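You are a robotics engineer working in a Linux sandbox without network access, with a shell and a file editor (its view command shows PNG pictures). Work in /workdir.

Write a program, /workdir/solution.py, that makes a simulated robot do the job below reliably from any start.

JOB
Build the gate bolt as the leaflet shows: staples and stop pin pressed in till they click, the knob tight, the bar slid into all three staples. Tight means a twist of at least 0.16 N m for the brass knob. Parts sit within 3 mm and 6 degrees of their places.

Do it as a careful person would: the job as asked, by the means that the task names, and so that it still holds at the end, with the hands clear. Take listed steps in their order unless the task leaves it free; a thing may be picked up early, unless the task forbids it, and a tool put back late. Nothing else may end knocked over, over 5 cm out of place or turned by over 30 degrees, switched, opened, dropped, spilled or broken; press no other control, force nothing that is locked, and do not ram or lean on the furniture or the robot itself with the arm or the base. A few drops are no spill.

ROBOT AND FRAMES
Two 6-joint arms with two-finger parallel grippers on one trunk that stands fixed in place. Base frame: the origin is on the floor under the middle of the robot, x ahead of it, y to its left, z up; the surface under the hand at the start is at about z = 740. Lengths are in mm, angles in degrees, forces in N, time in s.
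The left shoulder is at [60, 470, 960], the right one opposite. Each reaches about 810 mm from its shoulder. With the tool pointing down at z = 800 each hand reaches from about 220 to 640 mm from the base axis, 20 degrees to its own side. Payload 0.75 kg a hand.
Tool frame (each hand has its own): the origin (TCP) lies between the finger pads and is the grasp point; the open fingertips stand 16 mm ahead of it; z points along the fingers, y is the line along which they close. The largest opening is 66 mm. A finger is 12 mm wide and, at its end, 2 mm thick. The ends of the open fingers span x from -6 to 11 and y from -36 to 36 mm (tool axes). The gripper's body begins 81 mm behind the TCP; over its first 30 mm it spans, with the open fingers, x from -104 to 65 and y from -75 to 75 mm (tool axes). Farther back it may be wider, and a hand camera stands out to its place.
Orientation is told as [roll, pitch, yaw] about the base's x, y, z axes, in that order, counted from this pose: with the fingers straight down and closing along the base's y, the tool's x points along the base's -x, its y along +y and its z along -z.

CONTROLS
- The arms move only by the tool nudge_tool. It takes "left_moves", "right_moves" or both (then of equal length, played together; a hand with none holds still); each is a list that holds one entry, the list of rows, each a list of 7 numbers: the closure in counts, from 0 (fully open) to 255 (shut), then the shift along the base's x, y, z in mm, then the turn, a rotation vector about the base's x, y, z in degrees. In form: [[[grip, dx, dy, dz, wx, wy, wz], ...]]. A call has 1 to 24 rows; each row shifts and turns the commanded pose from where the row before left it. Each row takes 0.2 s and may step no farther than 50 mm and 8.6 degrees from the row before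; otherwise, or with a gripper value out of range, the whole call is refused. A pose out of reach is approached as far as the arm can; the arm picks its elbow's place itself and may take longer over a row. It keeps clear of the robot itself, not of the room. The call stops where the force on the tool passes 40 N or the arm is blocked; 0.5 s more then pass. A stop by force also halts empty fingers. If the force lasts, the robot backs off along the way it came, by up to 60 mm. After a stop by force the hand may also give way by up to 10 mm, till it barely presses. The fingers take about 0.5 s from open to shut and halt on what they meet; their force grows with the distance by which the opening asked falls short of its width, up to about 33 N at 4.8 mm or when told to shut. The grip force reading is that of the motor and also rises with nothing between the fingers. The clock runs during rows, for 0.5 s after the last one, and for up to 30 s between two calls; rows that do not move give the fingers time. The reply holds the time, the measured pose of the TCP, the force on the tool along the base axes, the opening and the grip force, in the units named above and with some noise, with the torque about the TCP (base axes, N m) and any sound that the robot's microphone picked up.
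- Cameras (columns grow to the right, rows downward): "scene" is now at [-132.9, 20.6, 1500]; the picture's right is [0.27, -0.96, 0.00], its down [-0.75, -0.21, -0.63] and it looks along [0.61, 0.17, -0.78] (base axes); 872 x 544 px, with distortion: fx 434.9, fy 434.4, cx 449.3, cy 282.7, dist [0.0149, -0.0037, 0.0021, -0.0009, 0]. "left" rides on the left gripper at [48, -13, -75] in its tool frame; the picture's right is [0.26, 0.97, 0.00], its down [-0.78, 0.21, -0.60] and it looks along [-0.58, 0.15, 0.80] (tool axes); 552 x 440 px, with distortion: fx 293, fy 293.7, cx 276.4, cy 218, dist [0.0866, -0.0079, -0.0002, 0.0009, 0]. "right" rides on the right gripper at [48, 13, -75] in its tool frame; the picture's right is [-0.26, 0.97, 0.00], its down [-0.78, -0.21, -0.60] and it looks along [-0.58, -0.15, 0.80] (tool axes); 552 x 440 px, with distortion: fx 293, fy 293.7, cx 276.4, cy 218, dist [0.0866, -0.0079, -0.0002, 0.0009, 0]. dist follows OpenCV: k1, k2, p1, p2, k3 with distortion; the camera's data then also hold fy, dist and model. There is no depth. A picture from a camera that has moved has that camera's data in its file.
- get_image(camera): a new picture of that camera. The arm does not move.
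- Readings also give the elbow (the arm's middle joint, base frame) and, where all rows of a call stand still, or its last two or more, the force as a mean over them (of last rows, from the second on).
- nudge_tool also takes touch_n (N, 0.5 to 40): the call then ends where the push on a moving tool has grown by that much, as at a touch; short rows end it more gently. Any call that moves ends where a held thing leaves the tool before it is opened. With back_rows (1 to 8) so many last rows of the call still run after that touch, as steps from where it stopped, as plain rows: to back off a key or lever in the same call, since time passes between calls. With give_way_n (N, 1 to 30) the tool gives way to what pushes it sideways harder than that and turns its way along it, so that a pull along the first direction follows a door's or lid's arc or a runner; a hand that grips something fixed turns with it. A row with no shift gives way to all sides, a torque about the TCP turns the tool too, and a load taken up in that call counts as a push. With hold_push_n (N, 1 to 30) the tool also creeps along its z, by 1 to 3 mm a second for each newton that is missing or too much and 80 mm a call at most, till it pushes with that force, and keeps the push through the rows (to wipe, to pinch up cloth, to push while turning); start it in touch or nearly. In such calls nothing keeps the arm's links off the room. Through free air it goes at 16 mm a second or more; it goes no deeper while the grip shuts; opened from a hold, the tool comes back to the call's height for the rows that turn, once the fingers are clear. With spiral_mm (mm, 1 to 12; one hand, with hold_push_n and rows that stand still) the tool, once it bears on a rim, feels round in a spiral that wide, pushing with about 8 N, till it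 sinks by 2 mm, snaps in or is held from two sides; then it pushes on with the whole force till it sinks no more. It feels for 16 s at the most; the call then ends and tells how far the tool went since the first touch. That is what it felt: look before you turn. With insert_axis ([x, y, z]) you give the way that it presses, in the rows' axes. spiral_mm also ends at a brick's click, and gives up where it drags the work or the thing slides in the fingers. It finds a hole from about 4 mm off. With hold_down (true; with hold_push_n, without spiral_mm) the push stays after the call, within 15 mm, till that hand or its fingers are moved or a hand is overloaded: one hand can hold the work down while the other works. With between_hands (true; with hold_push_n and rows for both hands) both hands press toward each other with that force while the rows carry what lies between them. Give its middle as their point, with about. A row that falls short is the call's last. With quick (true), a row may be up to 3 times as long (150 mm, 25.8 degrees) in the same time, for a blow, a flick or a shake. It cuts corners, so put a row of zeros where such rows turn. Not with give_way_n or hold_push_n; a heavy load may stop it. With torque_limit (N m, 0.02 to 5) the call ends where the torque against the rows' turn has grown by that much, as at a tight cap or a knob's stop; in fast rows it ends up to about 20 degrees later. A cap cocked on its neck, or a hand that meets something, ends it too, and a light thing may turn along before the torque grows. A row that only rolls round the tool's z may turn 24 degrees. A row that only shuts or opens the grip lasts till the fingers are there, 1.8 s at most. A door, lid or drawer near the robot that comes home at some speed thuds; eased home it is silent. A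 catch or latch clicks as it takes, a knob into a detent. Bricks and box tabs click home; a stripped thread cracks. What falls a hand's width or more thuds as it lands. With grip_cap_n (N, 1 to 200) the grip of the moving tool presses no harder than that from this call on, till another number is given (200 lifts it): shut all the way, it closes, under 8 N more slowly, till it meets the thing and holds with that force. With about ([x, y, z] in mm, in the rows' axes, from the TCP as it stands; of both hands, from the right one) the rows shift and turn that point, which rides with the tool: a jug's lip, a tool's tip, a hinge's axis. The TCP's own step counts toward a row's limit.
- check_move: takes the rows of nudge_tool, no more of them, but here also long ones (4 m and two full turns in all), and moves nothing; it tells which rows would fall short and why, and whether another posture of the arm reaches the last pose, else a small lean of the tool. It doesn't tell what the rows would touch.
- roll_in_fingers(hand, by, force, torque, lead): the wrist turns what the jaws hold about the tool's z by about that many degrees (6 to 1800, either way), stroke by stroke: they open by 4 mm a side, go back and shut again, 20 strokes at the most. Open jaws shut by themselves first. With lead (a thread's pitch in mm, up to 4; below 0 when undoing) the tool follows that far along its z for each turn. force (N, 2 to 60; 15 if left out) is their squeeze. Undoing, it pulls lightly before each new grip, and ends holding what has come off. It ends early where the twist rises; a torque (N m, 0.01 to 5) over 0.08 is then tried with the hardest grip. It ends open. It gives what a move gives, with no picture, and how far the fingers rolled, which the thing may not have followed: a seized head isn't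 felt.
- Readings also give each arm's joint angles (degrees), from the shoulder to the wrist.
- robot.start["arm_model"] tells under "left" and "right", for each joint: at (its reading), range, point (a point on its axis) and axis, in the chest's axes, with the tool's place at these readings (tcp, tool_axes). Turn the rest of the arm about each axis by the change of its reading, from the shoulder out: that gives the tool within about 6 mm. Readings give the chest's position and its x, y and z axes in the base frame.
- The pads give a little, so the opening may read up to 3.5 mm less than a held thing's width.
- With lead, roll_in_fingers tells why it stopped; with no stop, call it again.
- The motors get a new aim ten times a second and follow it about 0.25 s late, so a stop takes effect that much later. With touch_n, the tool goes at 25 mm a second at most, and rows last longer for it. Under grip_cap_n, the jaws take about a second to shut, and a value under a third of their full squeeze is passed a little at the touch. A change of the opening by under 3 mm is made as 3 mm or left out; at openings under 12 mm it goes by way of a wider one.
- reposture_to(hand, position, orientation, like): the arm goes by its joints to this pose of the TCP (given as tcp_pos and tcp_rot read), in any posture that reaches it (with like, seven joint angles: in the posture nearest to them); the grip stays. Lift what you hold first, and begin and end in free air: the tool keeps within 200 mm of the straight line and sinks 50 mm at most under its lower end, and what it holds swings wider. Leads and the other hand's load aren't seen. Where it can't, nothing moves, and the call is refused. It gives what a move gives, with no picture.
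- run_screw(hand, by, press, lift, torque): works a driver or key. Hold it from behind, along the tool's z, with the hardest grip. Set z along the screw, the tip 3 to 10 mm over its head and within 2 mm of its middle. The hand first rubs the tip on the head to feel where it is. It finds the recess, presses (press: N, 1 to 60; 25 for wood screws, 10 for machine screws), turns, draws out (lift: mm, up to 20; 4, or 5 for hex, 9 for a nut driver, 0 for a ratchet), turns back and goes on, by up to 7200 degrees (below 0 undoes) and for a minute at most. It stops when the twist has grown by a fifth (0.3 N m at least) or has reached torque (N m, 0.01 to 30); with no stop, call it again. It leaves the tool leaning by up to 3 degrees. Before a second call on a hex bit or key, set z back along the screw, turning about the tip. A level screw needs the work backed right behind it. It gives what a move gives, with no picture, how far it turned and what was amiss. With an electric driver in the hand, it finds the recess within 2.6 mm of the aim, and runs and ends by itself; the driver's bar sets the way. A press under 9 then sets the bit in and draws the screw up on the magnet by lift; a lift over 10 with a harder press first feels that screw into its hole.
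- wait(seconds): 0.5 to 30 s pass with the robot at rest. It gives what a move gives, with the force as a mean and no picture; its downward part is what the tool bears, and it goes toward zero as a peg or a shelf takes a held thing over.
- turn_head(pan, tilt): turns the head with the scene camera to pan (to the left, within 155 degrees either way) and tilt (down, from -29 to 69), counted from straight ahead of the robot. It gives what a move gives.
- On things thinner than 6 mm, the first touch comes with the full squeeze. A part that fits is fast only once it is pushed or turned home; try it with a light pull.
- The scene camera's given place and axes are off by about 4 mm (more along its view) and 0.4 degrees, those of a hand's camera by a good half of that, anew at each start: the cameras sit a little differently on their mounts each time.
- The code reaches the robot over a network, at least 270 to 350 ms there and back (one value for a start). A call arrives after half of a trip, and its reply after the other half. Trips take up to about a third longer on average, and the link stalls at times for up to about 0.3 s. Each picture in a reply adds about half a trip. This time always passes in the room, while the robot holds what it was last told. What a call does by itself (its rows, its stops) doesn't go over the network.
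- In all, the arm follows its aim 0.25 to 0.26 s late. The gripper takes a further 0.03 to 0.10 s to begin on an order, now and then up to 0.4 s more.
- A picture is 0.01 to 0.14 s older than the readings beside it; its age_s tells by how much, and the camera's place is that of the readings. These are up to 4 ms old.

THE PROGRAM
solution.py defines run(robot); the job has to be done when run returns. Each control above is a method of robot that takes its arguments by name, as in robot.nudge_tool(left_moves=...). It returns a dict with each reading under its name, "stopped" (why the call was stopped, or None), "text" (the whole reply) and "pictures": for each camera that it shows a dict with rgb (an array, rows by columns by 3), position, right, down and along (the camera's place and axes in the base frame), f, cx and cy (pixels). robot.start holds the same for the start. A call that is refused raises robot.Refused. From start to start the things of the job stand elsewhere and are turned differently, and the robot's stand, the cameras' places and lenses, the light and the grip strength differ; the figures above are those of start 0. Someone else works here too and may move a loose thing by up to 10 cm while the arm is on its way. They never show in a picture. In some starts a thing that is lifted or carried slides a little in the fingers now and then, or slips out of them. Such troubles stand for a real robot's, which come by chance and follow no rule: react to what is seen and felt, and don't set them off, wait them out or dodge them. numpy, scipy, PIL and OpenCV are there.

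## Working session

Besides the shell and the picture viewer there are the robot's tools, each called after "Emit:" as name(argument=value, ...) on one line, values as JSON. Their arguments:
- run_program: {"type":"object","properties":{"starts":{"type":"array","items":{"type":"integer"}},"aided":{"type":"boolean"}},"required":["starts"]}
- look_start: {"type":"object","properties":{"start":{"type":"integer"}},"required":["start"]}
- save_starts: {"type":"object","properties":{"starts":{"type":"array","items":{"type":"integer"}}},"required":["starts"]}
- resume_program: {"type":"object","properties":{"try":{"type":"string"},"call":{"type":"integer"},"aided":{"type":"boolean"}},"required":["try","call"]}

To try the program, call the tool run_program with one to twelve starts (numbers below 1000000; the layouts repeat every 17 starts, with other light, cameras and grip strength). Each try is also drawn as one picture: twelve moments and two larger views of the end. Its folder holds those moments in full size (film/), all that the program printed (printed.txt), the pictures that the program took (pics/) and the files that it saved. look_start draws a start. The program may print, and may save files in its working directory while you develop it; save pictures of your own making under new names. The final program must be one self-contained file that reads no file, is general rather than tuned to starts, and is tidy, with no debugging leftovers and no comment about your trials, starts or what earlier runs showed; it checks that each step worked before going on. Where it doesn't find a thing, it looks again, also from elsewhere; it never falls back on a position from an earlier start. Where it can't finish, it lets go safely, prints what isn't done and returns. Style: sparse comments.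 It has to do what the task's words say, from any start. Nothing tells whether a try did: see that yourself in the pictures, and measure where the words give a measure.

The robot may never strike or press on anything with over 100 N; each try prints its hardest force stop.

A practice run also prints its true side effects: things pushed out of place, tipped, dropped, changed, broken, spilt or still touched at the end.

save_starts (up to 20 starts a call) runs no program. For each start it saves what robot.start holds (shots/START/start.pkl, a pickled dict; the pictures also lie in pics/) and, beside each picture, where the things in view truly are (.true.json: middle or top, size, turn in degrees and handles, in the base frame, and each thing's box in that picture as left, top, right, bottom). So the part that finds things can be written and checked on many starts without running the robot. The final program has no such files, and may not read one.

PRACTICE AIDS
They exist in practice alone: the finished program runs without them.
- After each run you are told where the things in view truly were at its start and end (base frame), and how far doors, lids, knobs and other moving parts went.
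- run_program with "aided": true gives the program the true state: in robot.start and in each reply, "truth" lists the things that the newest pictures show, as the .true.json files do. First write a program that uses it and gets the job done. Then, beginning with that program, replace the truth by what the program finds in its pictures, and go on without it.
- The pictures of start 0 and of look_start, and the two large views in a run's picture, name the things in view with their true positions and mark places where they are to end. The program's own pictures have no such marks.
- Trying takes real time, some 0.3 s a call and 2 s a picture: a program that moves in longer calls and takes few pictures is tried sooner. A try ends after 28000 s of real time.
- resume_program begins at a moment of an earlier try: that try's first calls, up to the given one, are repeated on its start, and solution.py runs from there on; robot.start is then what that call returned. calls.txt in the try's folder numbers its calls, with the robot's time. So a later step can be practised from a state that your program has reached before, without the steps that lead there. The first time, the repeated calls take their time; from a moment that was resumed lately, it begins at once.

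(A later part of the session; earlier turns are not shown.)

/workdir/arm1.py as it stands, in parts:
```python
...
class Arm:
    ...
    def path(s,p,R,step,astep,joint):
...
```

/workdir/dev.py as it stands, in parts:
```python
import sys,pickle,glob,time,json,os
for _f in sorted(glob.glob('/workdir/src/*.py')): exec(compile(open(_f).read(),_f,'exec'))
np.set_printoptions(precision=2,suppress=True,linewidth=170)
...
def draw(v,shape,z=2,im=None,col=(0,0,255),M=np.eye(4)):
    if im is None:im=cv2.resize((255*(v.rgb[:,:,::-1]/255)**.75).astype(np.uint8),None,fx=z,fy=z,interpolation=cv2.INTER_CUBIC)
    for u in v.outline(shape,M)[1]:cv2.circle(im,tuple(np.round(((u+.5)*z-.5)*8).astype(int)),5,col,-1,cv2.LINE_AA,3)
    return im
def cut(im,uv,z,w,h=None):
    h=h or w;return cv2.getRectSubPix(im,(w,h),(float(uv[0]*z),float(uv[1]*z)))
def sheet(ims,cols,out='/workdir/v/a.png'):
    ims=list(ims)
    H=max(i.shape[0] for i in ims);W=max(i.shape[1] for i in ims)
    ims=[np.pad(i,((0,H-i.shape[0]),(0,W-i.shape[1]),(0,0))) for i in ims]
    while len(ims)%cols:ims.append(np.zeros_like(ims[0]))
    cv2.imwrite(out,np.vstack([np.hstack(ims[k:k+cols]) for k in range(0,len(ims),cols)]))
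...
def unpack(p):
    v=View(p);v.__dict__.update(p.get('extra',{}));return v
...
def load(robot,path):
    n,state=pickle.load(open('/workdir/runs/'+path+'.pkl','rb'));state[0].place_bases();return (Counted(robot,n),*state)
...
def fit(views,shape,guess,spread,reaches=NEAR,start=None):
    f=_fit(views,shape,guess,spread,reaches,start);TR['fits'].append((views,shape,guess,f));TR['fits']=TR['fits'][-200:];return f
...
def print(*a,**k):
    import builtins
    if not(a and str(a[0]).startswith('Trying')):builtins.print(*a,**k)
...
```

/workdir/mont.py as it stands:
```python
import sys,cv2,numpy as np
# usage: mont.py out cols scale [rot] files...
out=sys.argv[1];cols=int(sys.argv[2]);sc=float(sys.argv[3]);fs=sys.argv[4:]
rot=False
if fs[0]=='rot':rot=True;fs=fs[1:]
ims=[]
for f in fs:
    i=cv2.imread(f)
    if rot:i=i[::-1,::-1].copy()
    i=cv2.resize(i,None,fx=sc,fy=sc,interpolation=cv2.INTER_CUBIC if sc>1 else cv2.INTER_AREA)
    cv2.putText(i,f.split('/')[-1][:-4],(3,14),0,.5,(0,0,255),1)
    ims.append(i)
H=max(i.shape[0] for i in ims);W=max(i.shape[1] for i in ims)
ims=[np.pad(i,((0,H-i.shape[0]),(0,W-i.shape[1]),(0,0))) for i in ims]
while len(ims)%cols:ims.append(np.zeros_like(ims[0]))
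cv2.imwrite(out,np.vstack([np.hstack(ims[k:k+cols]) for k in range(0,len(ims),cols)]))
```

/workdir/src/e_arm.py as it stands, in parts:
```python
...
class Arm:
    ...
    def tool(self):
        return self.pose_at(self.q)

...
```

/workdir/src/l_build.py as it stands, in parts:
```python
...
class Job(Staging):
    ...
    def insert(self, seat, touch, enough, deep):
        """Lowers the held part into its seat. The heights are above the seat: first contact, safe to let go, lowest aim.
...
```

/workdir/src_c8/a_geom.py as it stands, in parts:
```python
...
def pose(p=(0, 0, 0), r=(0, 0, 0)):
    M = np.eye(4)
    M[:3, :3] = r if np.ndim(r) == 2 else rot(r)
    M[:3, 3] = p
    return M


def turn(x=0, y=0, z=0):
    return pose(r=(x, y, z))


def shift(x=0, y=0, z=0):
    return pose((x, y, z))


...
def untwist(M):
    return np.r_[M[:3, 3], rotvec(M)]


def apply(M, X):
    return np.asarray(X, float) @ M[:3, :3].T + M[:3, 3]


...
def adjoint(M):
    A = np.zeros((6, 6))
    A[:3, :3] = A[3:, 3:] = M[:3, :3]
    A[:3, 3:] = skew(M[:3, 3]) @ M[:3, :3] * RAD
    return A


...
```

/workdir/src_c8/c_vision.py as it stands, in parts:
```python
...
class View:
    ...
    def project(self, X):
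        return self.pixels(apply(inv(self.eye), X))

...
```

```bash
cd /workdir && cat > /tmp/h2.py <<'E'
import sys;sys.path.insert(0,'/workdir')
from dev import *
rows=[];ims=[]
for f in sorted(glob.glob('/workdir/runs/0[45][04]_start*/v*_sight.pkl')):
    d=pickle.load(open(f,'rb'))
    vs,sh,gs,P=d[0];v=unpack(vs[0])
    name='bar' if sh[0][1]=='unseen' else 'knob' if sh[0][1]=='brass' else {4:'pin',3:'pin',2:'pin',5:'staple',9:'back',7:'keeper'}[len(sh)]
    if name not in sys.argv[1:]:continue
    tips=v.tool@pose(TIP);A=adjoint(pose(tips[:3,3]-gs[:3,3],tips[:3,:3]))
    D=A@np.diag([2.5,.4,2.5,1,8,1])**2@A.T
    res=[fit([v],sh,gs,D,NEAR,tips@turn(y=a)@inv(tips)@gs) for a in (0,8,-8,16,-16)]
    f0=max(res,key=lambda r:r.score-.005*gap(r.pose,gs)[1])
    D=A@np.diag([4,.6,4,2,15,2])**2@A.T
    res=[fit([v],sh,gs,D,NEAR,tips@shift(x,0,z)@turn(y=a)@inv(tips)@gs) for a in (0,12,-12,24,-24,36,-36) for x,z in((0,0),(3,0),(-3,0),(0,3),(0,-3))]
    b=max(res,key=lambda r:r.score)
    rel=lambda M:untwist(inv(tips)@M@inv(gs)@tips).round(1)
    print(name,f.split('/')[-2]+':'+f.split('/')[-1][1:5],round(f0.score,2),rel(f0.pose),round(b.score,2),rel(b.pose))
    im=draw(v,sh,2,M=f0.pose);im=draw(v,sh,2,im,(0,255,0),M=b.pose)
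    ims.append(cut(im,v.project(apply(gs,(0,0,12))[None])[0],2,280,380))
sheet(ims,7)
E
python3 /tmp/h2.py knob
```

```text
knob 040_start1:0636 0.76 [-0.5  0.1  0.   0.2  1.7 -0.2] 0.8 [-0.6  0.2  0.3  0.5  2.1 -0.3]
knob 040_start1:0646 0.78 [0.1 0.1 0.2 0.  1.8 0.1] 0.79 [0.1 0.1 0.3 0.1 2.  0.1]
knob 040_start1:0655 0.78 [-0.1  0.   0.2  0.1  1.  -0.1] 0.8 [-0.1  0.   0.2  0.2  1.1 -0.1]
knob 040_start11:0824 0.77 [ 0.1  0.  -0.1 -0.   0.5  0. ] 0.77 [ 0.1 -0.   0.   0.2  0.5  0.2]
knob 040_start11:0832 0.74 [ 0.1  0.  -0.   0.   0.3  0. ] 0.76 [ 0.   0.  -0.   0.1  0.3 -0. ]
knob 040_start11:0843 0.74 [-0.  -0.   0.1 -0.   0.3 -0. ] 0.75 [-0.  -0.   0.1 -0.1  0.4 -0. ]
knob 040_start12:0565 0.74 [-1.4  0.1  1.5 -0.1  0.4  0.2] 0.76 [-1.4  0.1  1.6 -0.1  0.4  0.2]
knob 040_start2:0664 0.75 [-0.6  0.3  0.7  0.1  2.3 -0.1] 0.75 [-0.6  0.4  0.9  0.4  2.4 -0.1]
knob 040_start8:0571 0.76 [ 0.6 -0.1 -0.3 -0.   1.   0.1] 0.75 [ 0.6 -0.1 -0.3  0.   1.1  0.1]
knob 044_start34:0644 0.94 [-1.2  0.3  1.7  0.1 -2.   0.2] 0.94 [-1.2  0.3  1.8  0.3 -2.   0.4]
knob 044_start39:0644 0.71 [ 0.2  0.1 -0.1  0.1  0.9 -0.1] 0.72 [ 0.2  0.1  0.2  0.1  0.8 -0. ]
knob 044_start40:0776 0.72 [-0.2  0.1 -0.  -0.   1.9  0.1] 0.74 [-0.2  0.1 -0.   0.1  2.1  0.2]
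knob 044_start41:0655 0.75 [-0.5  0.1 -0.1  0.2  1.4 -0.2] 0.76 [-0.5  0.1 -0.1  0.4  1.7 -0.4]
knob 044_start43:0881 0.8 [  0.2  -0.   -0.7  -0.5 -17.3   0.3] 0.84 [  0.2  -0.1  -0.7  -1.1 -17.7   0.7]
knob 044_start43:0890 0.83 [  1.7  -0.1  -1.6  -0.4 -16.8   0.1] 0.86 [  1.7  -0.1  -1.6  -1.  -17.1   0.6]
knob 044_start43:0900 0.85 [  1.8  -0.1  -1.6  -0.3 -16.1   0.1] 0.86 [  1.9  -0.2  -1.8  -0.6 -16.3   0.2]
knob 044_start43:0909 0.84 [  2.   -0.1  -1.8  -0.1 -15.5  -0. ] 0.86 [  2.   -0.1  -1.9  -0.3 -15.7   0.1]
knob 044_start43:0920 0.93 [  1.3  -0.1  -1.5   0.3 -12.2  -0.2] 0.94 [  1.4  -0.1  -1.6   0.4 -12.5  -0.2]
knob 044_start43:0932 0.82 [  1.3   0.1  -1.6   0.1 -11.4  -0. ] 0.85 [  1.3   0.1  -1.6   0.2 -11.6  -0.1]
knob 044_start44:0578 0.85 [ 0.2  0.1  0.3 -0.   0.3  0.1] 0.86 [0.1 0.1 0.3 0.  0.4 0.2]
knob 044_start47:0649 0.86 [ 0.3  0.1 -0.   0.2  1.4 -0.1] 0.87 [ 0.3  0.2  0.   0.4  1.9 -0.2]
knob 044_start48:0774 0.74 [-0.3  0.   1.6  0.1  1.3 -0.1] 0.75 [-0.4  0.1  1.9  0.2  1.6 -0.2]
knob 044_start6:0686 0.78 [ 0.1  0.1  0.3  0.  -0.2  0.1] 0.78 [ 0.1  0.1  0.3  0.2 -0.3  0.2]
knob 050_start52:0758 0.84 [  0.1   0.2  -0.6  -0.5 -18.2   0.5] 0.84 [  0.1   0.1  -0.6  -0.7 -18.4   0.7]
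knob 050_start53:0910 0.88 [0.3 0.1 0.6 0.  0.1 0. ] 0.88 [ 0.3  0.2  0.7  0.1  0.3 -0. ]
knob 050_start54:0647 0.81 [-0.1  0.2 -0.8 -0.2  1.   0.4] 0.83 [-0.2  0.2 -0.8 -0.2  0.   0.8]
knob 050_start54:0661 0.76 [ 0.4 -0.   0.  -0.1  4.5  0.1] 0.78 [ 0.4 -0.1  0.  -0.1  4.9  0.3]
knob 050_start54:0673 0.78 [ 3.2 -0.   2.5  0.2  0.5 -0.2] 0.77 [ 3.2 -0.   2.4  0.3  0.2 -0.1]
knob 050_start55:0825 0.46 [ 0.8  0.   0.2 -0.3  3.3  0.4] 0.5 [ 3.2 -0.1 -1.   0.4 38.  -1.3]
knob 050_start56:0658 0.72 [-0.1 -0.2  0.1  0.1  1.1 -0.1] 0.72 [-0.1 -0.2  0.1  0.1  1.4 -0.2]
knob 050_start59:0629 0.81 [-0.1 -0.1 -1.3 -0.1  1.   0.1] 0.82 [-0.1 -0.2 -1.4 -0.2  0.6  0.3]
knob 050_start60:0590 0.76 [-0.  -0.   0.2  0.1  0.1 -0.1] 0.79 [-0.   0.1  0.3  0.2  0.4 -0.3]
knob 050_start60:0601 0.78 [ 0.1  0.  -0.1  0.2  0.3 -0.3] 0.81 [ 0.1  0.   0.   0.4  0.6 -0.3]
knob 050_start60:0613 0.77 [-0.   0.   0.1  0.2  1.  -0.3] 0.78 [ 0.   0.   0.   0.3  1.1 -0.3]
knob 050_start60:0624 0.74 [ 0.2  0.   0.  -0.2  2.4  0.3] 0.76 [ 0.3 -0.   0.  -0.4  2.2  0.6]
knob 050_start60:0632 0.72 [-0.2  0.1  0.9 -0.  -0.   0.1] 0.73 [-0.2  0.1  1.  -0.   0.1  0.1]
knob 050_start60:0641 0.66 [-0.  -0.   0.2  0.1  0.1 -0.1] 0.69 [-0.1 -0.   0.3  0.   0.1  0.1]
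knob 050_start62:0639 0.79 [ 0.4 -0.2  0.1  0.2  0.  -0.2] 0.79 [ 0.4 -0.2  0.2  0.4  0.1 -0.2]
knob 050_start63:0667 0.88 [ 0.4  0.1 -0.3  0.1  0.6  0. ] 0.87 [ 0.4  0.1 -0.3  0.2  0.6  0.1]
knob 050_start66:0670 0.75 [-0.3  0.  -1.  -0.1  1.6  0.1] 0.77 [-0.2 -0.  -1.1 -0.1  1.4  0.1]
knob 050_start67:0846 0.85 [-0.3 -0.   0.2 -0.2  2.3  0.3] 0.85 [-0.3 -0.1  0.1 -0.4  2.6  0.4]
```

View /workdir/v/a.png

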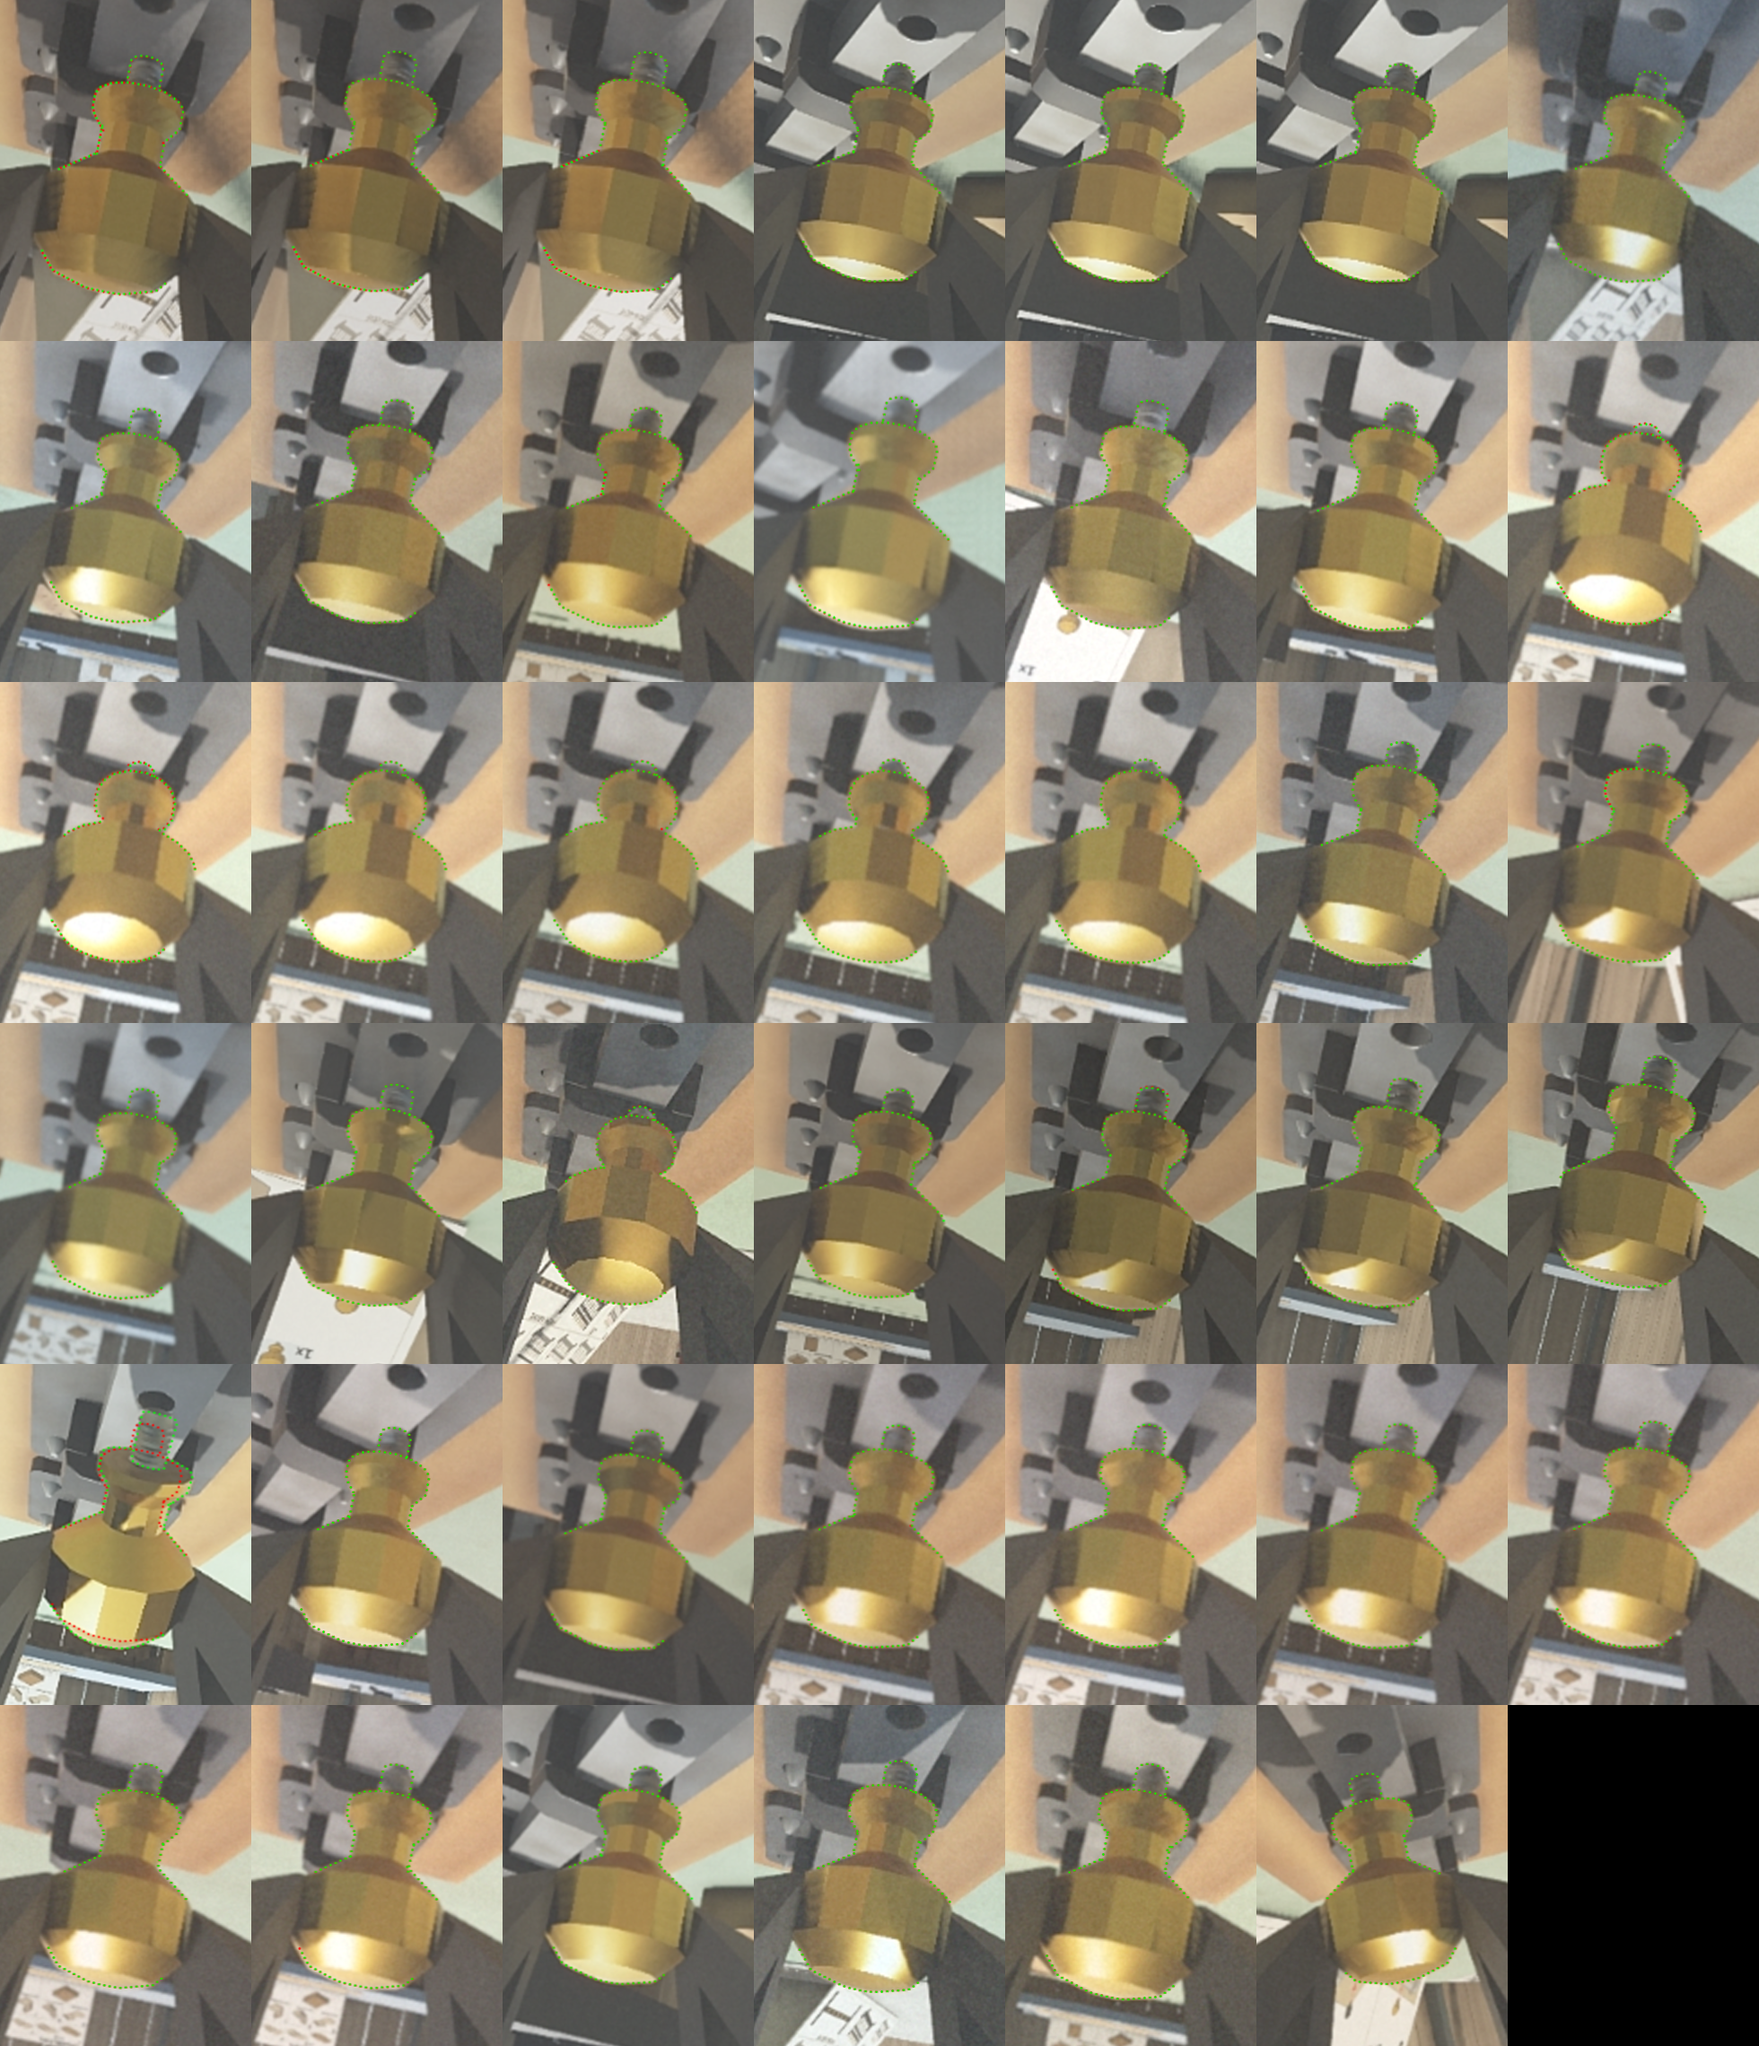

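```bash
cd /workdir; python3 /tmp/h2.py staple pin bar back keeper > /tmp/o.txt; python3 - <<'E'
import re,numpy as np
R={}
for l in open('/tmp/o.txt'):
    m=re.match(r'(\w+) (\S+) ([\d.]+) \[(.*?)\] ([\d.]+) \[(.*?)\]',l);R.setdefault(m[1],[]).append((float(m[3]),m[2],m[4],float(m[5]),m[6]))
for n,r in R.items():
    print(n,len(r),np.percentile([x[0] for x in r],(0,5,25,50,90)))
    for x in sorted(r)[:3]:print('   ',x)
E
cat > /tmp/k.py <<'E'
import sys;sys.path.insert(0,'/workdir')
from dev import *
for f in sorted(glob.glob('/workdir/runs/050_start*/ck_end.pkl')):
    job=pickle.load(open(f,'rb'));print(f[-24:-11],job.table.min(0)[:2],job.table.max(0)[:2])
E
python3 /tmp/k.py; python3 mont.py v/a.png 2 1 runs/050_start65/f0256_review0.jpg runs/050_start65/f0236_examine0.jpg
```

```text
back 31 [0.82 0.84 0.92 0.95 0.99]
    (0.82, '050_start54:0225', ' 0.2  0.1  0.2  0.1 -0.1  0.1', 0.82, ' 0.2  0.1  0.2  0.2 -0.1  0.1')
    (0.83, '044_start48:0223', ' 0.5 -0.8 -1.3 -0.1  1.2 -0.7', 0.84, ' 0.6 -0.9 -1.3 -0.2  1.2 -0.7')
    (0.85, '044_start49:0248', '-0.3 -0.1 -0.1  0.5  0.1  0.3', 0.79, ' 0.  -1.6 -3.  -0.   2.4 -0.9')
keeper 31 [0.52  0.605 0.645 0.73  0.91 ]
    (0.52, '050_start62:0205', '-0.3 -0.  -1.   0.2 -2.6 -0. ', 0.65, '-0.2 -0.1  0.3 -0.9  1.7 -0.1')
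    (0.59, '040_start8:0229', '-0.5 -0.  -0.6 -0.2 -3.4  0.1', 0.63, '-0.4 -0.   0.1 -0.9 -1.   0.1')
    (0.62, '044_start45:0279', ' 0.   0.   0.1 -0.3  0.3 -0.1', 0.61, '-0.1  0.   0.1 -0.5  0.2 -0.1')
staple 88 [0.2    0.71   0.8275 0.91   0.96  ]
    (0.2, '040_start11:0248', '-0.8  0.  -1.   0.2 -0.8  0. ', 0.83, ' 5.3  0.   3.8  0.5 -1.2 -0. ')
    (0.6, '040_start11:0504', ' 0.8  0.   1.   0.4  2.1 -0.1', 0.71, '-0.2  0.3  1.7  1.8  6.8 -0.3')
    (0.68, '050_start59:0448', '-2.1 -0.2  0.6 -0.1  7.   0.1', 0.7, '  2.9  -0.2  -2.9  -0.5 -17.3   0.1')
pin 35 [0.68  0.714 0.795 0.9   0.98 ]
    (0.68, '044_start48:1116', '-1.2 -0.1  0.7 -0.1 -1.2  0. ', 0.72, '-1.2 -0.2  0.8 -0.2 -1.2  0.1')
    (0.7, '040_start2:0557', ' 0.2  0.1 -1.1  0.1 -1.1 -0.1', 0.7, ' 0.2  0.1 -1.2  0.1 -1.1 -0. ')
    (0.72, '040_start8:0466', ' 0.2 -0.1 -0.2 -0.2 -1.   0. ', 0.73, ' 0.2 -0.1 -0.4 -0.5 -1.4  0.1')
bar 22 [0.53  0.641 0.675 0.71  0.808]
    (0.53, '044_start47:0545', ' 0.4  0.  -0.4 -0.  -1.   0. ', 0.55, ' 4.7 -0.1 -5.6 -0.6 10.3 -0.4')
    (0.64, '044_start45:0645', ' -1.    0.1  -0.3   0.1 -11.3   0. ', 0.64, ' -1.    0.1  -0.3   0.1 -11.4   0. ')
    (0.66, '044_start40:0701', '-0.1 -0.1  0.  -0.  -1.4  0.4', 0.66, '-0.1 -0.1 -0.2 -0.  -1.5  0.4')
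s/050_start52 [ 258. -548.] [850. 612.]
s/050_start53 [ 254. -604.] [850. 560.]
s/050_start54 [ 250. -400.] [850. 764.]
s/050_start55 [ 250. -496.] [850. 668.]
s/050_start56 [ 250. -496.] [850. 668.]
s/050_start59 [ 258. -500.] [850. 672.]
s/050_start60 [ 254. -400.] [850. 772.]
s/050_start62 [ 250. -508.] [850. 656.]
s/050_start63 [ 270. -404.] [850. 760.]
s/050_start65 [ 262. -596.] [850. 564.]
s/050_start66 [ 250. -596.] [850. 564.]
s/050_start67 [ 258. -600.] [850. 564.]
```

View /workdir/v/a.png

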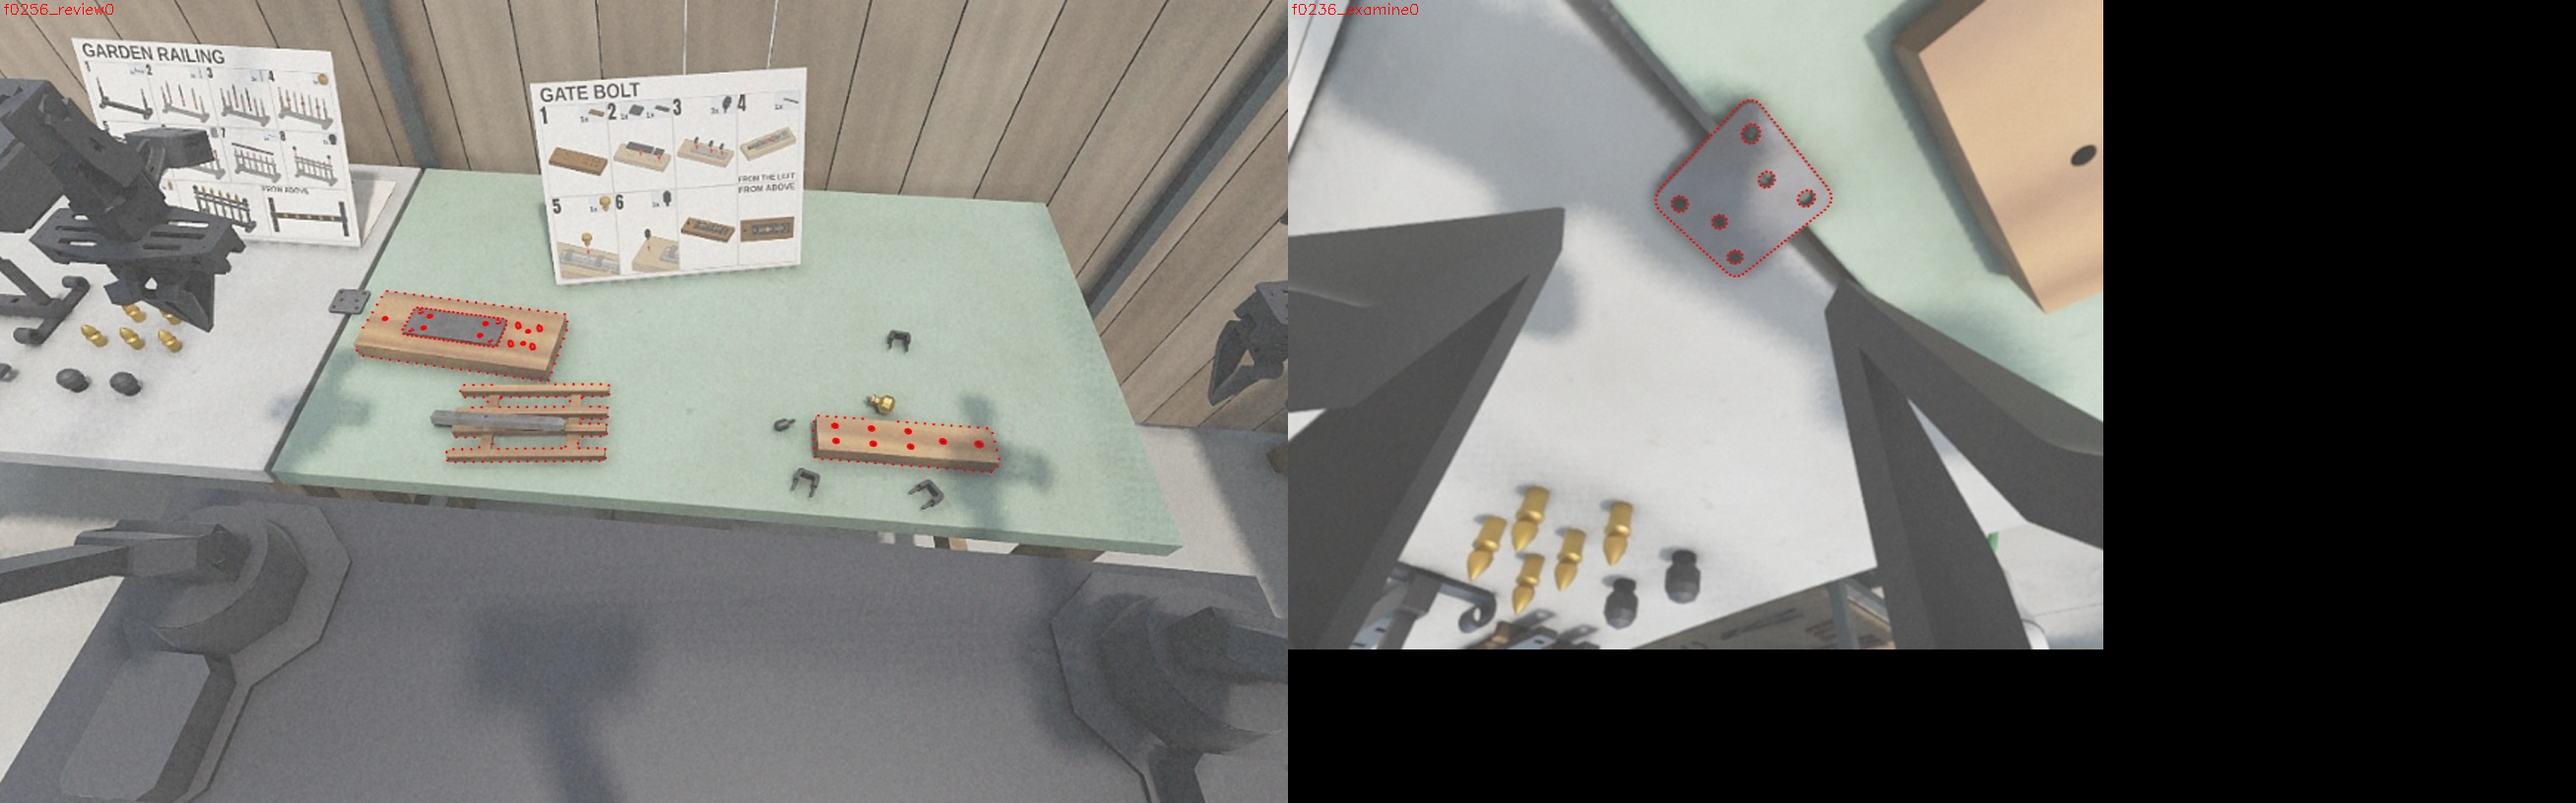

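```bash
cd /workdir && W=190 ./L 050_start60 'open_to|travel|send' | awk '/> insert @\[ ?[0-9.-]+ +[0-9.-]+ +17/{p=1} /##### tighten/{p=0} p' | grep -v 'fit\[47' | head -60; echo; W=190 ./L 050_start53 'open_to|travel|send|let_go|fit\[' | awk '/##### lay_the_keeper/{p=1} /##### press_staple_1/{p=0} p' | grep -E 'TROUBLE|pick|examine|creep' | grep -v 'pick =>' | head -40
```

```text
586 > insert @[ 2.4 -0.2 17. ] 7 6.30 3
  588-589 settle @[520.4 218.2 833.8] 2 3 miss [ 1.6 -0.1 0.7 -0.1 -0.2 0.4] F[-2.4, 0.6, -1.3] 
     see_board s=0.90 [ 0.2 0.8 -0.5 -0. 0. -0.1]
  589-590 sight 
      fit[4]x6 s=0.76 n=94 d= [-0.1 -0.1 -0.1 0.1 0.1 -0. ]
  590-594 settle @[521.1 218.1 826.4] 0.70 1.50 [24.5 -0.1 31. ] miss [ 0.3 -0.1 0.1 -0.1 0.3 0.1] F[-0.9, 0.4, -1.2] 
  594-599 creep @[521.1 218.1 819.4] [24.5 -0.1 31. ] => 3.43 miss [-0.3 0.2 -3.5 0.5 0.3 -0.2] F[-1.6, 0.0, 0.5] 
  600-600 settle @[521.1 218.1 833.4] 2 3 miss [-0.6 -0.4 2.8 0.4 0.6 -0.2] F[6.7, -0.6, -2.7] 
     see_board s=0.96 [ 0. -0.5 0.1 -0. 0. -0.1]
  600-601 sight 
      fit[4]x6 s=0.78 n=95 d= [-0.1 0.3 -0. 0.5 0.3 -0. ]
  601-605 settle @[520.7 216.5 826.5] 0.70 1.50 [24.7 -0.2 30.8] miss [-0.6 0.2 0.8 -0.1 0.3 -0.3] F[3.5, 0.0, -3.3] 
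  605-610 creep @[520.7 216.5 819.5] [24.7 -0.2 30.8] => 5.12 miss [ 0.3 1. -5.6 0.2 0. 0.1] F[-1.3, 0.2, -2.3] 
  611-612 settle @[520.6 218.1 833.5] 2 3 miss [ 0.9 0.6 -0.8 -0.4 0.4 0.6] F[5.6, -0.9, -4.4] 
     see_board s=0.92 [ 0.3 0.1 -0. -0. 0. -0. ]
  612-613 sight 
      fit[4]x6 s=0.77 n=94 d= [-0. 0.3 0. 1. 0.2 0. ]
  613-615 settle @[520.6 219.7 826.3] 0.70 1.50 [25. -0.3 30.5] miss [ 0.5 -0.1 0.1 0.1 -0.3 -0. ] F[-6.9, 2.4, 0.2] 
  615-621 creep @[520.6 219.7 819.3] [25. -0.3 30.5] => 3.31 miss [-0.6 0.2 -3.5 0.3 0. 0.1] F[-11.1, 1.4, 0.7] 
  622-623 settle @[520.6 218.1 833.3] 2 3 miss [-1.1 1.4 -2. -0.1 0.2 -0. ] F[9.2, -1.9, -3.4] 
     see_board s=0.91 [-0.1 -0. 0.1 -0. -0. 0. ]
  623-624 sight 
      fit[4]x6 s=0.74 n=94 d= [ 0.2 0.9 -0.1 2.4 -0.6 0. ]
  624-626 settle @[520.7 218.6 826.2] 0.70 1.50 [25.8 -0.1 29.6] miss [-0.3 -0.4 1.2 0.1 0. -0.2] F[-0.9, 0.2, -3.4] 
  626-630 creep @[520.7 218.6 819.2] [25.8 -0.1 29.6] => 5.34 miss [-0.5 0.6 -5.5 0.4 0. -0.1] F[-1.5, 0.1, -1.4] 
  631-631 settle @[520.7 218.6 833.2] 2 3 miss [-0.5 0.6 -2.8 0.4 0.2 0.1] F[1.5, -0.1, -3.2] 
     see_board s=0.86 [ 0. -0.1 0.2 -0. -0. 0.1]
  631-632 sight 
      fit[4]x6 s=0.72 n=95 d= [ 0. -0.9 -0.4 -0. -0.1 -0.1]
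  632-633 settle @[520.7 216.3 826.8] 0.70 1.50 [25.6 0. 30.6] miss [ 0. 0.6 -0.1 0. -0.1 0.1] F[-2.5, 0.2, -1.2] 
  633-638 creep @[520.7 216.3 819.8] [25.6 0. 30.6] => 4.60 miss [-0.3 0.4 -4.7 0.1 0. -0. ] F[2.9, -1.1, -2.8] 
  639-640 settle @[520.6 219.5 833.8] 2 3 miss [ 0.2 1.2 -1. -0.1 -0.1 0.3] F[-1.5, 0.5, -0.8] 
     see_board s=0.88 [-0.2 0.2 -0. -0. 0. -0. ]
  640-641 sight 
      fit[4]x6 s=0.66 n=97 d= [-0.1 -0.1 -0.1 0.1 0.1 -0. ]
  641-645 settle @[520.8 223.1 826.9] 0.70 1.50 [25.6 -0.1 30.7] miss [-0.6 -0.2 -0.4 -0. 0.3 -0.2] F[7.0, -1.0, -2.9] 
  645-655 creep @[520.8 223.1 819.9] [25.6 -0.1 30.7] => 2.43 miss [-0.8 0.9 -2.6 0.2 0.2 0. ] F[-1.2, 0.0, -1.5] 
586-655 insert cpu1.6
657-662 see_knob knob[520 213 803] => 5.44 
    fit[4]x2 s=0.96 n=106 d= [ 0.7 2.5 0.4 -2. 0.2 -0. ]


  236-240 examine keeper plate[449 440 742] => keeper plate[449 439 742] 
  240 > pick left keeper plate[449 439 742] grip(z[ 0. 0. -1.],o66,w1.00) @[0. 0. 0.]
    245-249 creep @[450.6 442.3 758.5] => -0.84 miss [ 0.3 0.1 0.7 -0.4 -0. 0.3] F[-1.1, 0.2, 0.3] 
  240-251 pick 
TROUBLE 252 lay_the_keeper_plate_on_its_pegs the left arm was stopped: stopped in row 7 (left hand): the held thing left the tool; the commanded pose is now the measured one
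    260-264 examine keeper plate[471 417 742] 
    333-337 examine keeper plate[471 417 742] => keeper plate[467 417 756] 
  337-341 examine keeper plate[467 417 756] => keeper plate[466 417 756] 
  341 > pick left keeper plate[466 417 756] grip(z[-0.14 0. -0.99],o66,w0.89) @[0. 0. 0.]
    344-351 creep @[465.8 426.9 769.8] => 2.58 miss [-2.2 -0.8 -2.9 0.7 0.4 -0.3] F[0.8, 2.0, 3.8] 
TROUBLE 351 lay_the_keeper_plate_on_its_pegs something is in the way of the fingers
  357-361 examine keeper plate[467 417 756] => keeper plate[467 417 756] 
  361 > pick left keeper plate[467 417 756] grip(z[ 0. 0. -1.],o66,w1.00) @[0. 0. 0.]
    365-372 creep @[464.1 425.3 769.8] => 1.96 miss [-1.7 0.5 -2.5 -0.1 0.5 0.2] F[2.3, 0.8, -0.6] 
TROUBLE 372 lay_the_keeper_plate_on_its_pegs something is in the way of the fingers
  378-382 examine keeper plate[467 417 756] => keeper plate[466 417 756] 
  382 > pick left keeper plate[466 417 756] grip(z[ 0. 0. -1.],o66,w1.00) @[0. 0. 0.]
    388-395 creep @[459.1 420.6 769.8] => 2.27 miss [-1.4 -1.2 -2.7 0.5 0.8 -0.5] F[2.6, 0.6, 0.7] 
TROUBLE 395 lay_the_keeper_plate_on_its_pegs something is in the way of the fingers
  402-406 examine keeper plate[467 417 756] => keeper plate[467 417 756] 
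  406 > pick left keeper plate[467 417 756] grip(z[-0.28 0. -0.96],o66,w0.77) @[0. 0. 0.]
    410-420 creep @[467.6 428. 769.5] => 2.22 miss [-1.1 -1.1 -2.7 0. 0.4 -0.2] F[-1.3, 0.8, 0.7] 
TROUBLE 420 lay_the_keeper_plate_on_its_pegs something is in the way of the fingers
  426-430 examine keeper plate[467 417 756] => keeper plate[466 417 756] 
  430 > pick left keeper plate[466 417 756] grip(z[ 0. 0. -1.],o66,w1.00) @[0. 0. 0.]
    433-437 creep @[463.8 420.9 771.6] => -0.85 miss [ 1.3 0.9 0.8 -0.3 -0.1 0.4] F[-1.6, 0.9, -0.4] 
  430-440 pick 
  449-459 creep @[509.6 150.7 786.6] [ 3.9 0.1 18.4] => -0.03 miss [-0.6 0.6 -0.5 0.5 -0.2 0.3] F[-7.5, 5.4, -1.3] 
461-466 examine keeper plate[507 151 771] => keeper plate[506 151 771] 
```

```bash
cd /workdir && for d in runs/04[04]_start* runs/050_start*; do awk -v d=$(basename $d) '/> insert .* 7 6.30 3/{p=1;printf "%s:",d} p&&/creep/{for(i=1;i<=NF;i++)if($i=="=>")printf " %.1f",$(i+1)+3} p&&/see_knob/{printf "  stands %s\n",$NF;p=0} p&&/TROUBLE/{print " T";p=0}' $d/log.txt; done
```

```text
040_start1:  stands 6.74
040_start11:  stands 5.52
040_start12:  stands 5.94
040_start2:  stands 5.54
040_start8:  stands 5.63
044_start34:  stands 5.60
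044_start39:  stands 5.47
044_start40:  stands 6.05
044_start41:  stands 5.60
044_start43: T
044_start44:  stands 5.78
044_start47:  stands 5.94
044_start48:  stands 4.69
044_start6:  stands 5.52
050_start52: 5.8  stands 5.55
050_start53: 5.8  stands 6.15
050_start54: 7.8 7.5 5.7  stands 6.17
050_start55: 2.3  stands -7.71
050_start56: 6.3  stands 4.89
050_start59: 6.2  stands 5.11
050_start60: 6.4 8.1 6.3 8.3 7.6 5.4  stands 5.44
050_start62: 5.9  stands 5.80
050_start63: 6.0  stands 5.64
050_start66: 5.9  stands 6.09
050_start67: 5.4  stands 6.30
```

```bash
cd /workdir && for d in runs/04[04]_start*; do awk -v d=$(basename $d) '/> insert .* 7 6.[0-9]* 3/{p=1;printf "%s:",d} p&&/ lower /{for(i=1;i<=NF;i++)if($i=="=>")printf " %.1f",$(i+1)+3} p&&/see_knob/{printf "  stands %s\n",$NF;p=0} p&&/TROUBLE/{print " T";p=0}' $d/log.txt; done; echo staples/pins/plates; for d in runs/044_start* runs/050_start*; do awk -v d=$(basename $d) '/> insert /{p=1;k=$NF;printf " |%s:",$(NF-2)} p&&/ (lower|creep) /{for(i=1;i<=NF;i++)if($i=="=>")printf " %.1f",$(i+1)+k} / insert =>/{p=0} END{print ""}' $d/log.txt; done
```

```text
040_start1: 6.3 8.3 6.1  stands 6.74
040_start11: 8.2 8.3 6.1  stands 5.52
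040_start12: 5.9  stands 5.94
040_start2: 5.5  stands 5.54
040_start8: 6.0  stands 5.63
044_start34: 6.2  stands 5.60
044_start39: 5.6  stands 5.47
044_start40: 6.0  stands 6.05
044_start41: 6.0  stands 5.60
044_start43: 7.5 7.4 8.6 7.4 7.3 7.8 T
044_start44: 6.2  stands 5.78
044_start47: 5.8  stands 5.94
044_start48: 5.7  stands 4.69
044_start6: 5.3  stands 5.52
staples/pins/plates
 |8.60: |8.60: -0.1 |8.60: 0.2 |16: 7.3 |16: 5.2 |16: 5.9 |7: 6.2 |14: 5.6
 |8.60: -0.1 |8.60: 0.1 |16: 9.4 |16: 5.7 |16: 5.4 |7: 5.6 |14: 4.9
 |8.60: 5.6 0.4 |8.60: 7.2 9.2 0.3 |16: 4.0 |16: 5.8 |16: 10.1 |7: 6.0 |14: 13.4 13.4 5.2
 |8.60: 0.4 |8.60: |8.60: 0.3 |16: 5.2 |16: 6.1 |16: 9.7 |7: 6.0 |14: 5.2
 |8.60: |8.60: |8.60: |8.60: 0.2 |16: 6.6 |16: 7.2 |16: 6.9 |7: 7.5 7.4 8.6 7.4 7.3 7.8
 |8.60: 0.1 |8.60: 0.2 |16: 6.8 |16: 5.8 |16: 6.7 |7: 6.2 |14: 5.4
 |8.60: |8.60: 0.2 |8.60: |8.60: 0.2 |16: |16: 7.3 |16: 5.8 |16: 7.4
 |8.60: 0.2 |8.60: -0.5 |16: 5.6 |16: 7.0 |16: 4.8 |7: 5.8 |14: 11.3 13.1 5.1
 |8.60: 2.0 1.5 |8.60: |8.60: -0.1 |16: 6.5 |16: 7.2 |16: 5.8 |7: 5.7 |14: 5.4
 |8.60: 0.3 |8.60: 5.6 -0.2 |16: 4.8 |16: 9.2 |16: 6.8

 |8.60: 0.2 |8.60: 0.3 |16: 6.3 |16: 4.6 |16: 7.4 |7: 5.3 |14: 5.0
 |8.60: 0.2 |8.60: 0.1 |16: 6.7 |16: 4.5 |16: 6.9 |7: 5.8 |14: 5.3
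 |8.60: 0.2 |8.60: |8.60: -0.0 |16: 7.3 |16: 5.9 |16: 7.1 |7: 5.8 |14: 5.2
 |8.60: |8.60: 0.2 |8.60: -0.1 |16: 9.0 |16: 9.4 |16: 6.4 |7: 7.8 7.5 5.7 |14: 5.0
 |8.60: 0.2 |8.60: -0.0 |16: 6.3 |16: |16: 5.8 |16: 6.6 |7: 2.3
 |8.60: 0.4 |8.60: -0.1 |16: 6.7 |16: 7.2 |16: 14.0 14.2 6.5 |7: 6.3 |14: 5.4
 |8.60: 0.3 |8.60: 0.2 |16: 6.1 |16: 7.2 |16: 6.9 |7: 6.2 |14: 11.8 5.0
 |8.60: 0.1 |8.60: 0.3 |16: 7.3 |16: 7.2 |16: 7.0 |7: 6.4 8.1 6.3 8.3 7.6 5.4 |14: 5.4
 |8.60: 0.2 |8.60: 0.2 |16: 7.2 |16: 7.1 |16: 8.7 |7: 5.9 |14: 5.0
 |8.60: 0.3 |8.60: 0.6 |16: 4.5 |16: 6.5 |16: 6.2 |7: 6.0 |14: 5.9
 |8.60: 0.0
 |8.60: -0.1 |8.60: 0.3 |16: 5.9 |16: 4.4 |16: 8.1 |7: 5.9 |14: 5.1
 |8.60: |8.60: 0.4 |8.60: -0.1 |16: 5.7 |16: 6.3 |16: 7.1 |7: 5.4 |14: 5.0
```

```bash
cd /workdir && ls runs/050_start53/f0[234]* | tr '\n' ' ' | sed 's/runs.050_start53.//g'; grep -A3 -E '260-264 ex|333-337 ex' runs/050_start53/log.txt | cut -c1-150; python3 mont.py v/a.png 3 0.8 runs/050_start53/f0264_examine[01].jpg runs/050_start53/f0337_examine[01].jpg runs/050_start53/f0361_examine0.jpg runs/050_start53/f036[345]_confirm0.jpg
```

```text
f0201_confirm0.jpg f0216_sight0.jpg f0236_examine0.jpg f0236_examine1.jpg f0240_examine0.jpg f0240_examine1.jpg f0243_confirm0.jpg f0257_review0.jpg f0264_examine0.jpg f0264_examine1.jpg f0331_review0.jpg f0337_examine0.jpg f0337_examine1.jpg f0341_examine0.jpg f0341_examine1.jpg f0343_confirm0.jpg f0357_review0.jpg f0361_examine0.jpg f0361_examine1.jpg f0364_confirm0.jpg f0378_review0.jpg f0382_examine0.jpg f0382_examine1.jpg f0386_confirm0.jpg f0402_review0.jpg f0406_examine0.jpg f0406_examine1.jpg f0409_confirm0.jpg f0426_review0.jpg f0430_examine0.jpg f0430_examine1.jpg f0432_confirm0.jpg f0444_sight0.jpg f0466_examine0.jpg f0466_examine1.jpg f0473_examine0.jpg f0473_examine1.jpg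 f0476_confirm0.jpg     260-264 examine keeper plate[471 417 742]  => None  
        fit[25]x10 s=0.99 n=496 d= [-0.2  0.4 -0.1 -0.1 -0.  -0.1]
        fit[7]x10 s=0.45 n=351 d= [ -2.1  -0.2   8.3 -18.5 -10.4   2.3]
      264-265 travel @[ 250.  480. 1050.]  => None q[ -5. -33. 122.   3.  89.  -6.] t679.8 
--
    333-337 examine keeper plate[471 417 742]  => keeper plate[467 417 756]  
        fit[25]x10 s=0.99 n=498 d= [ 0.   0.  -0.1  0.  -0.  -0. ]
        fit[7]x10 s=0.60 n=355 d= [ -1.6   3.7 -14.4 -21.6 -22.4  -8.2]
  331-337 seek => None  
```

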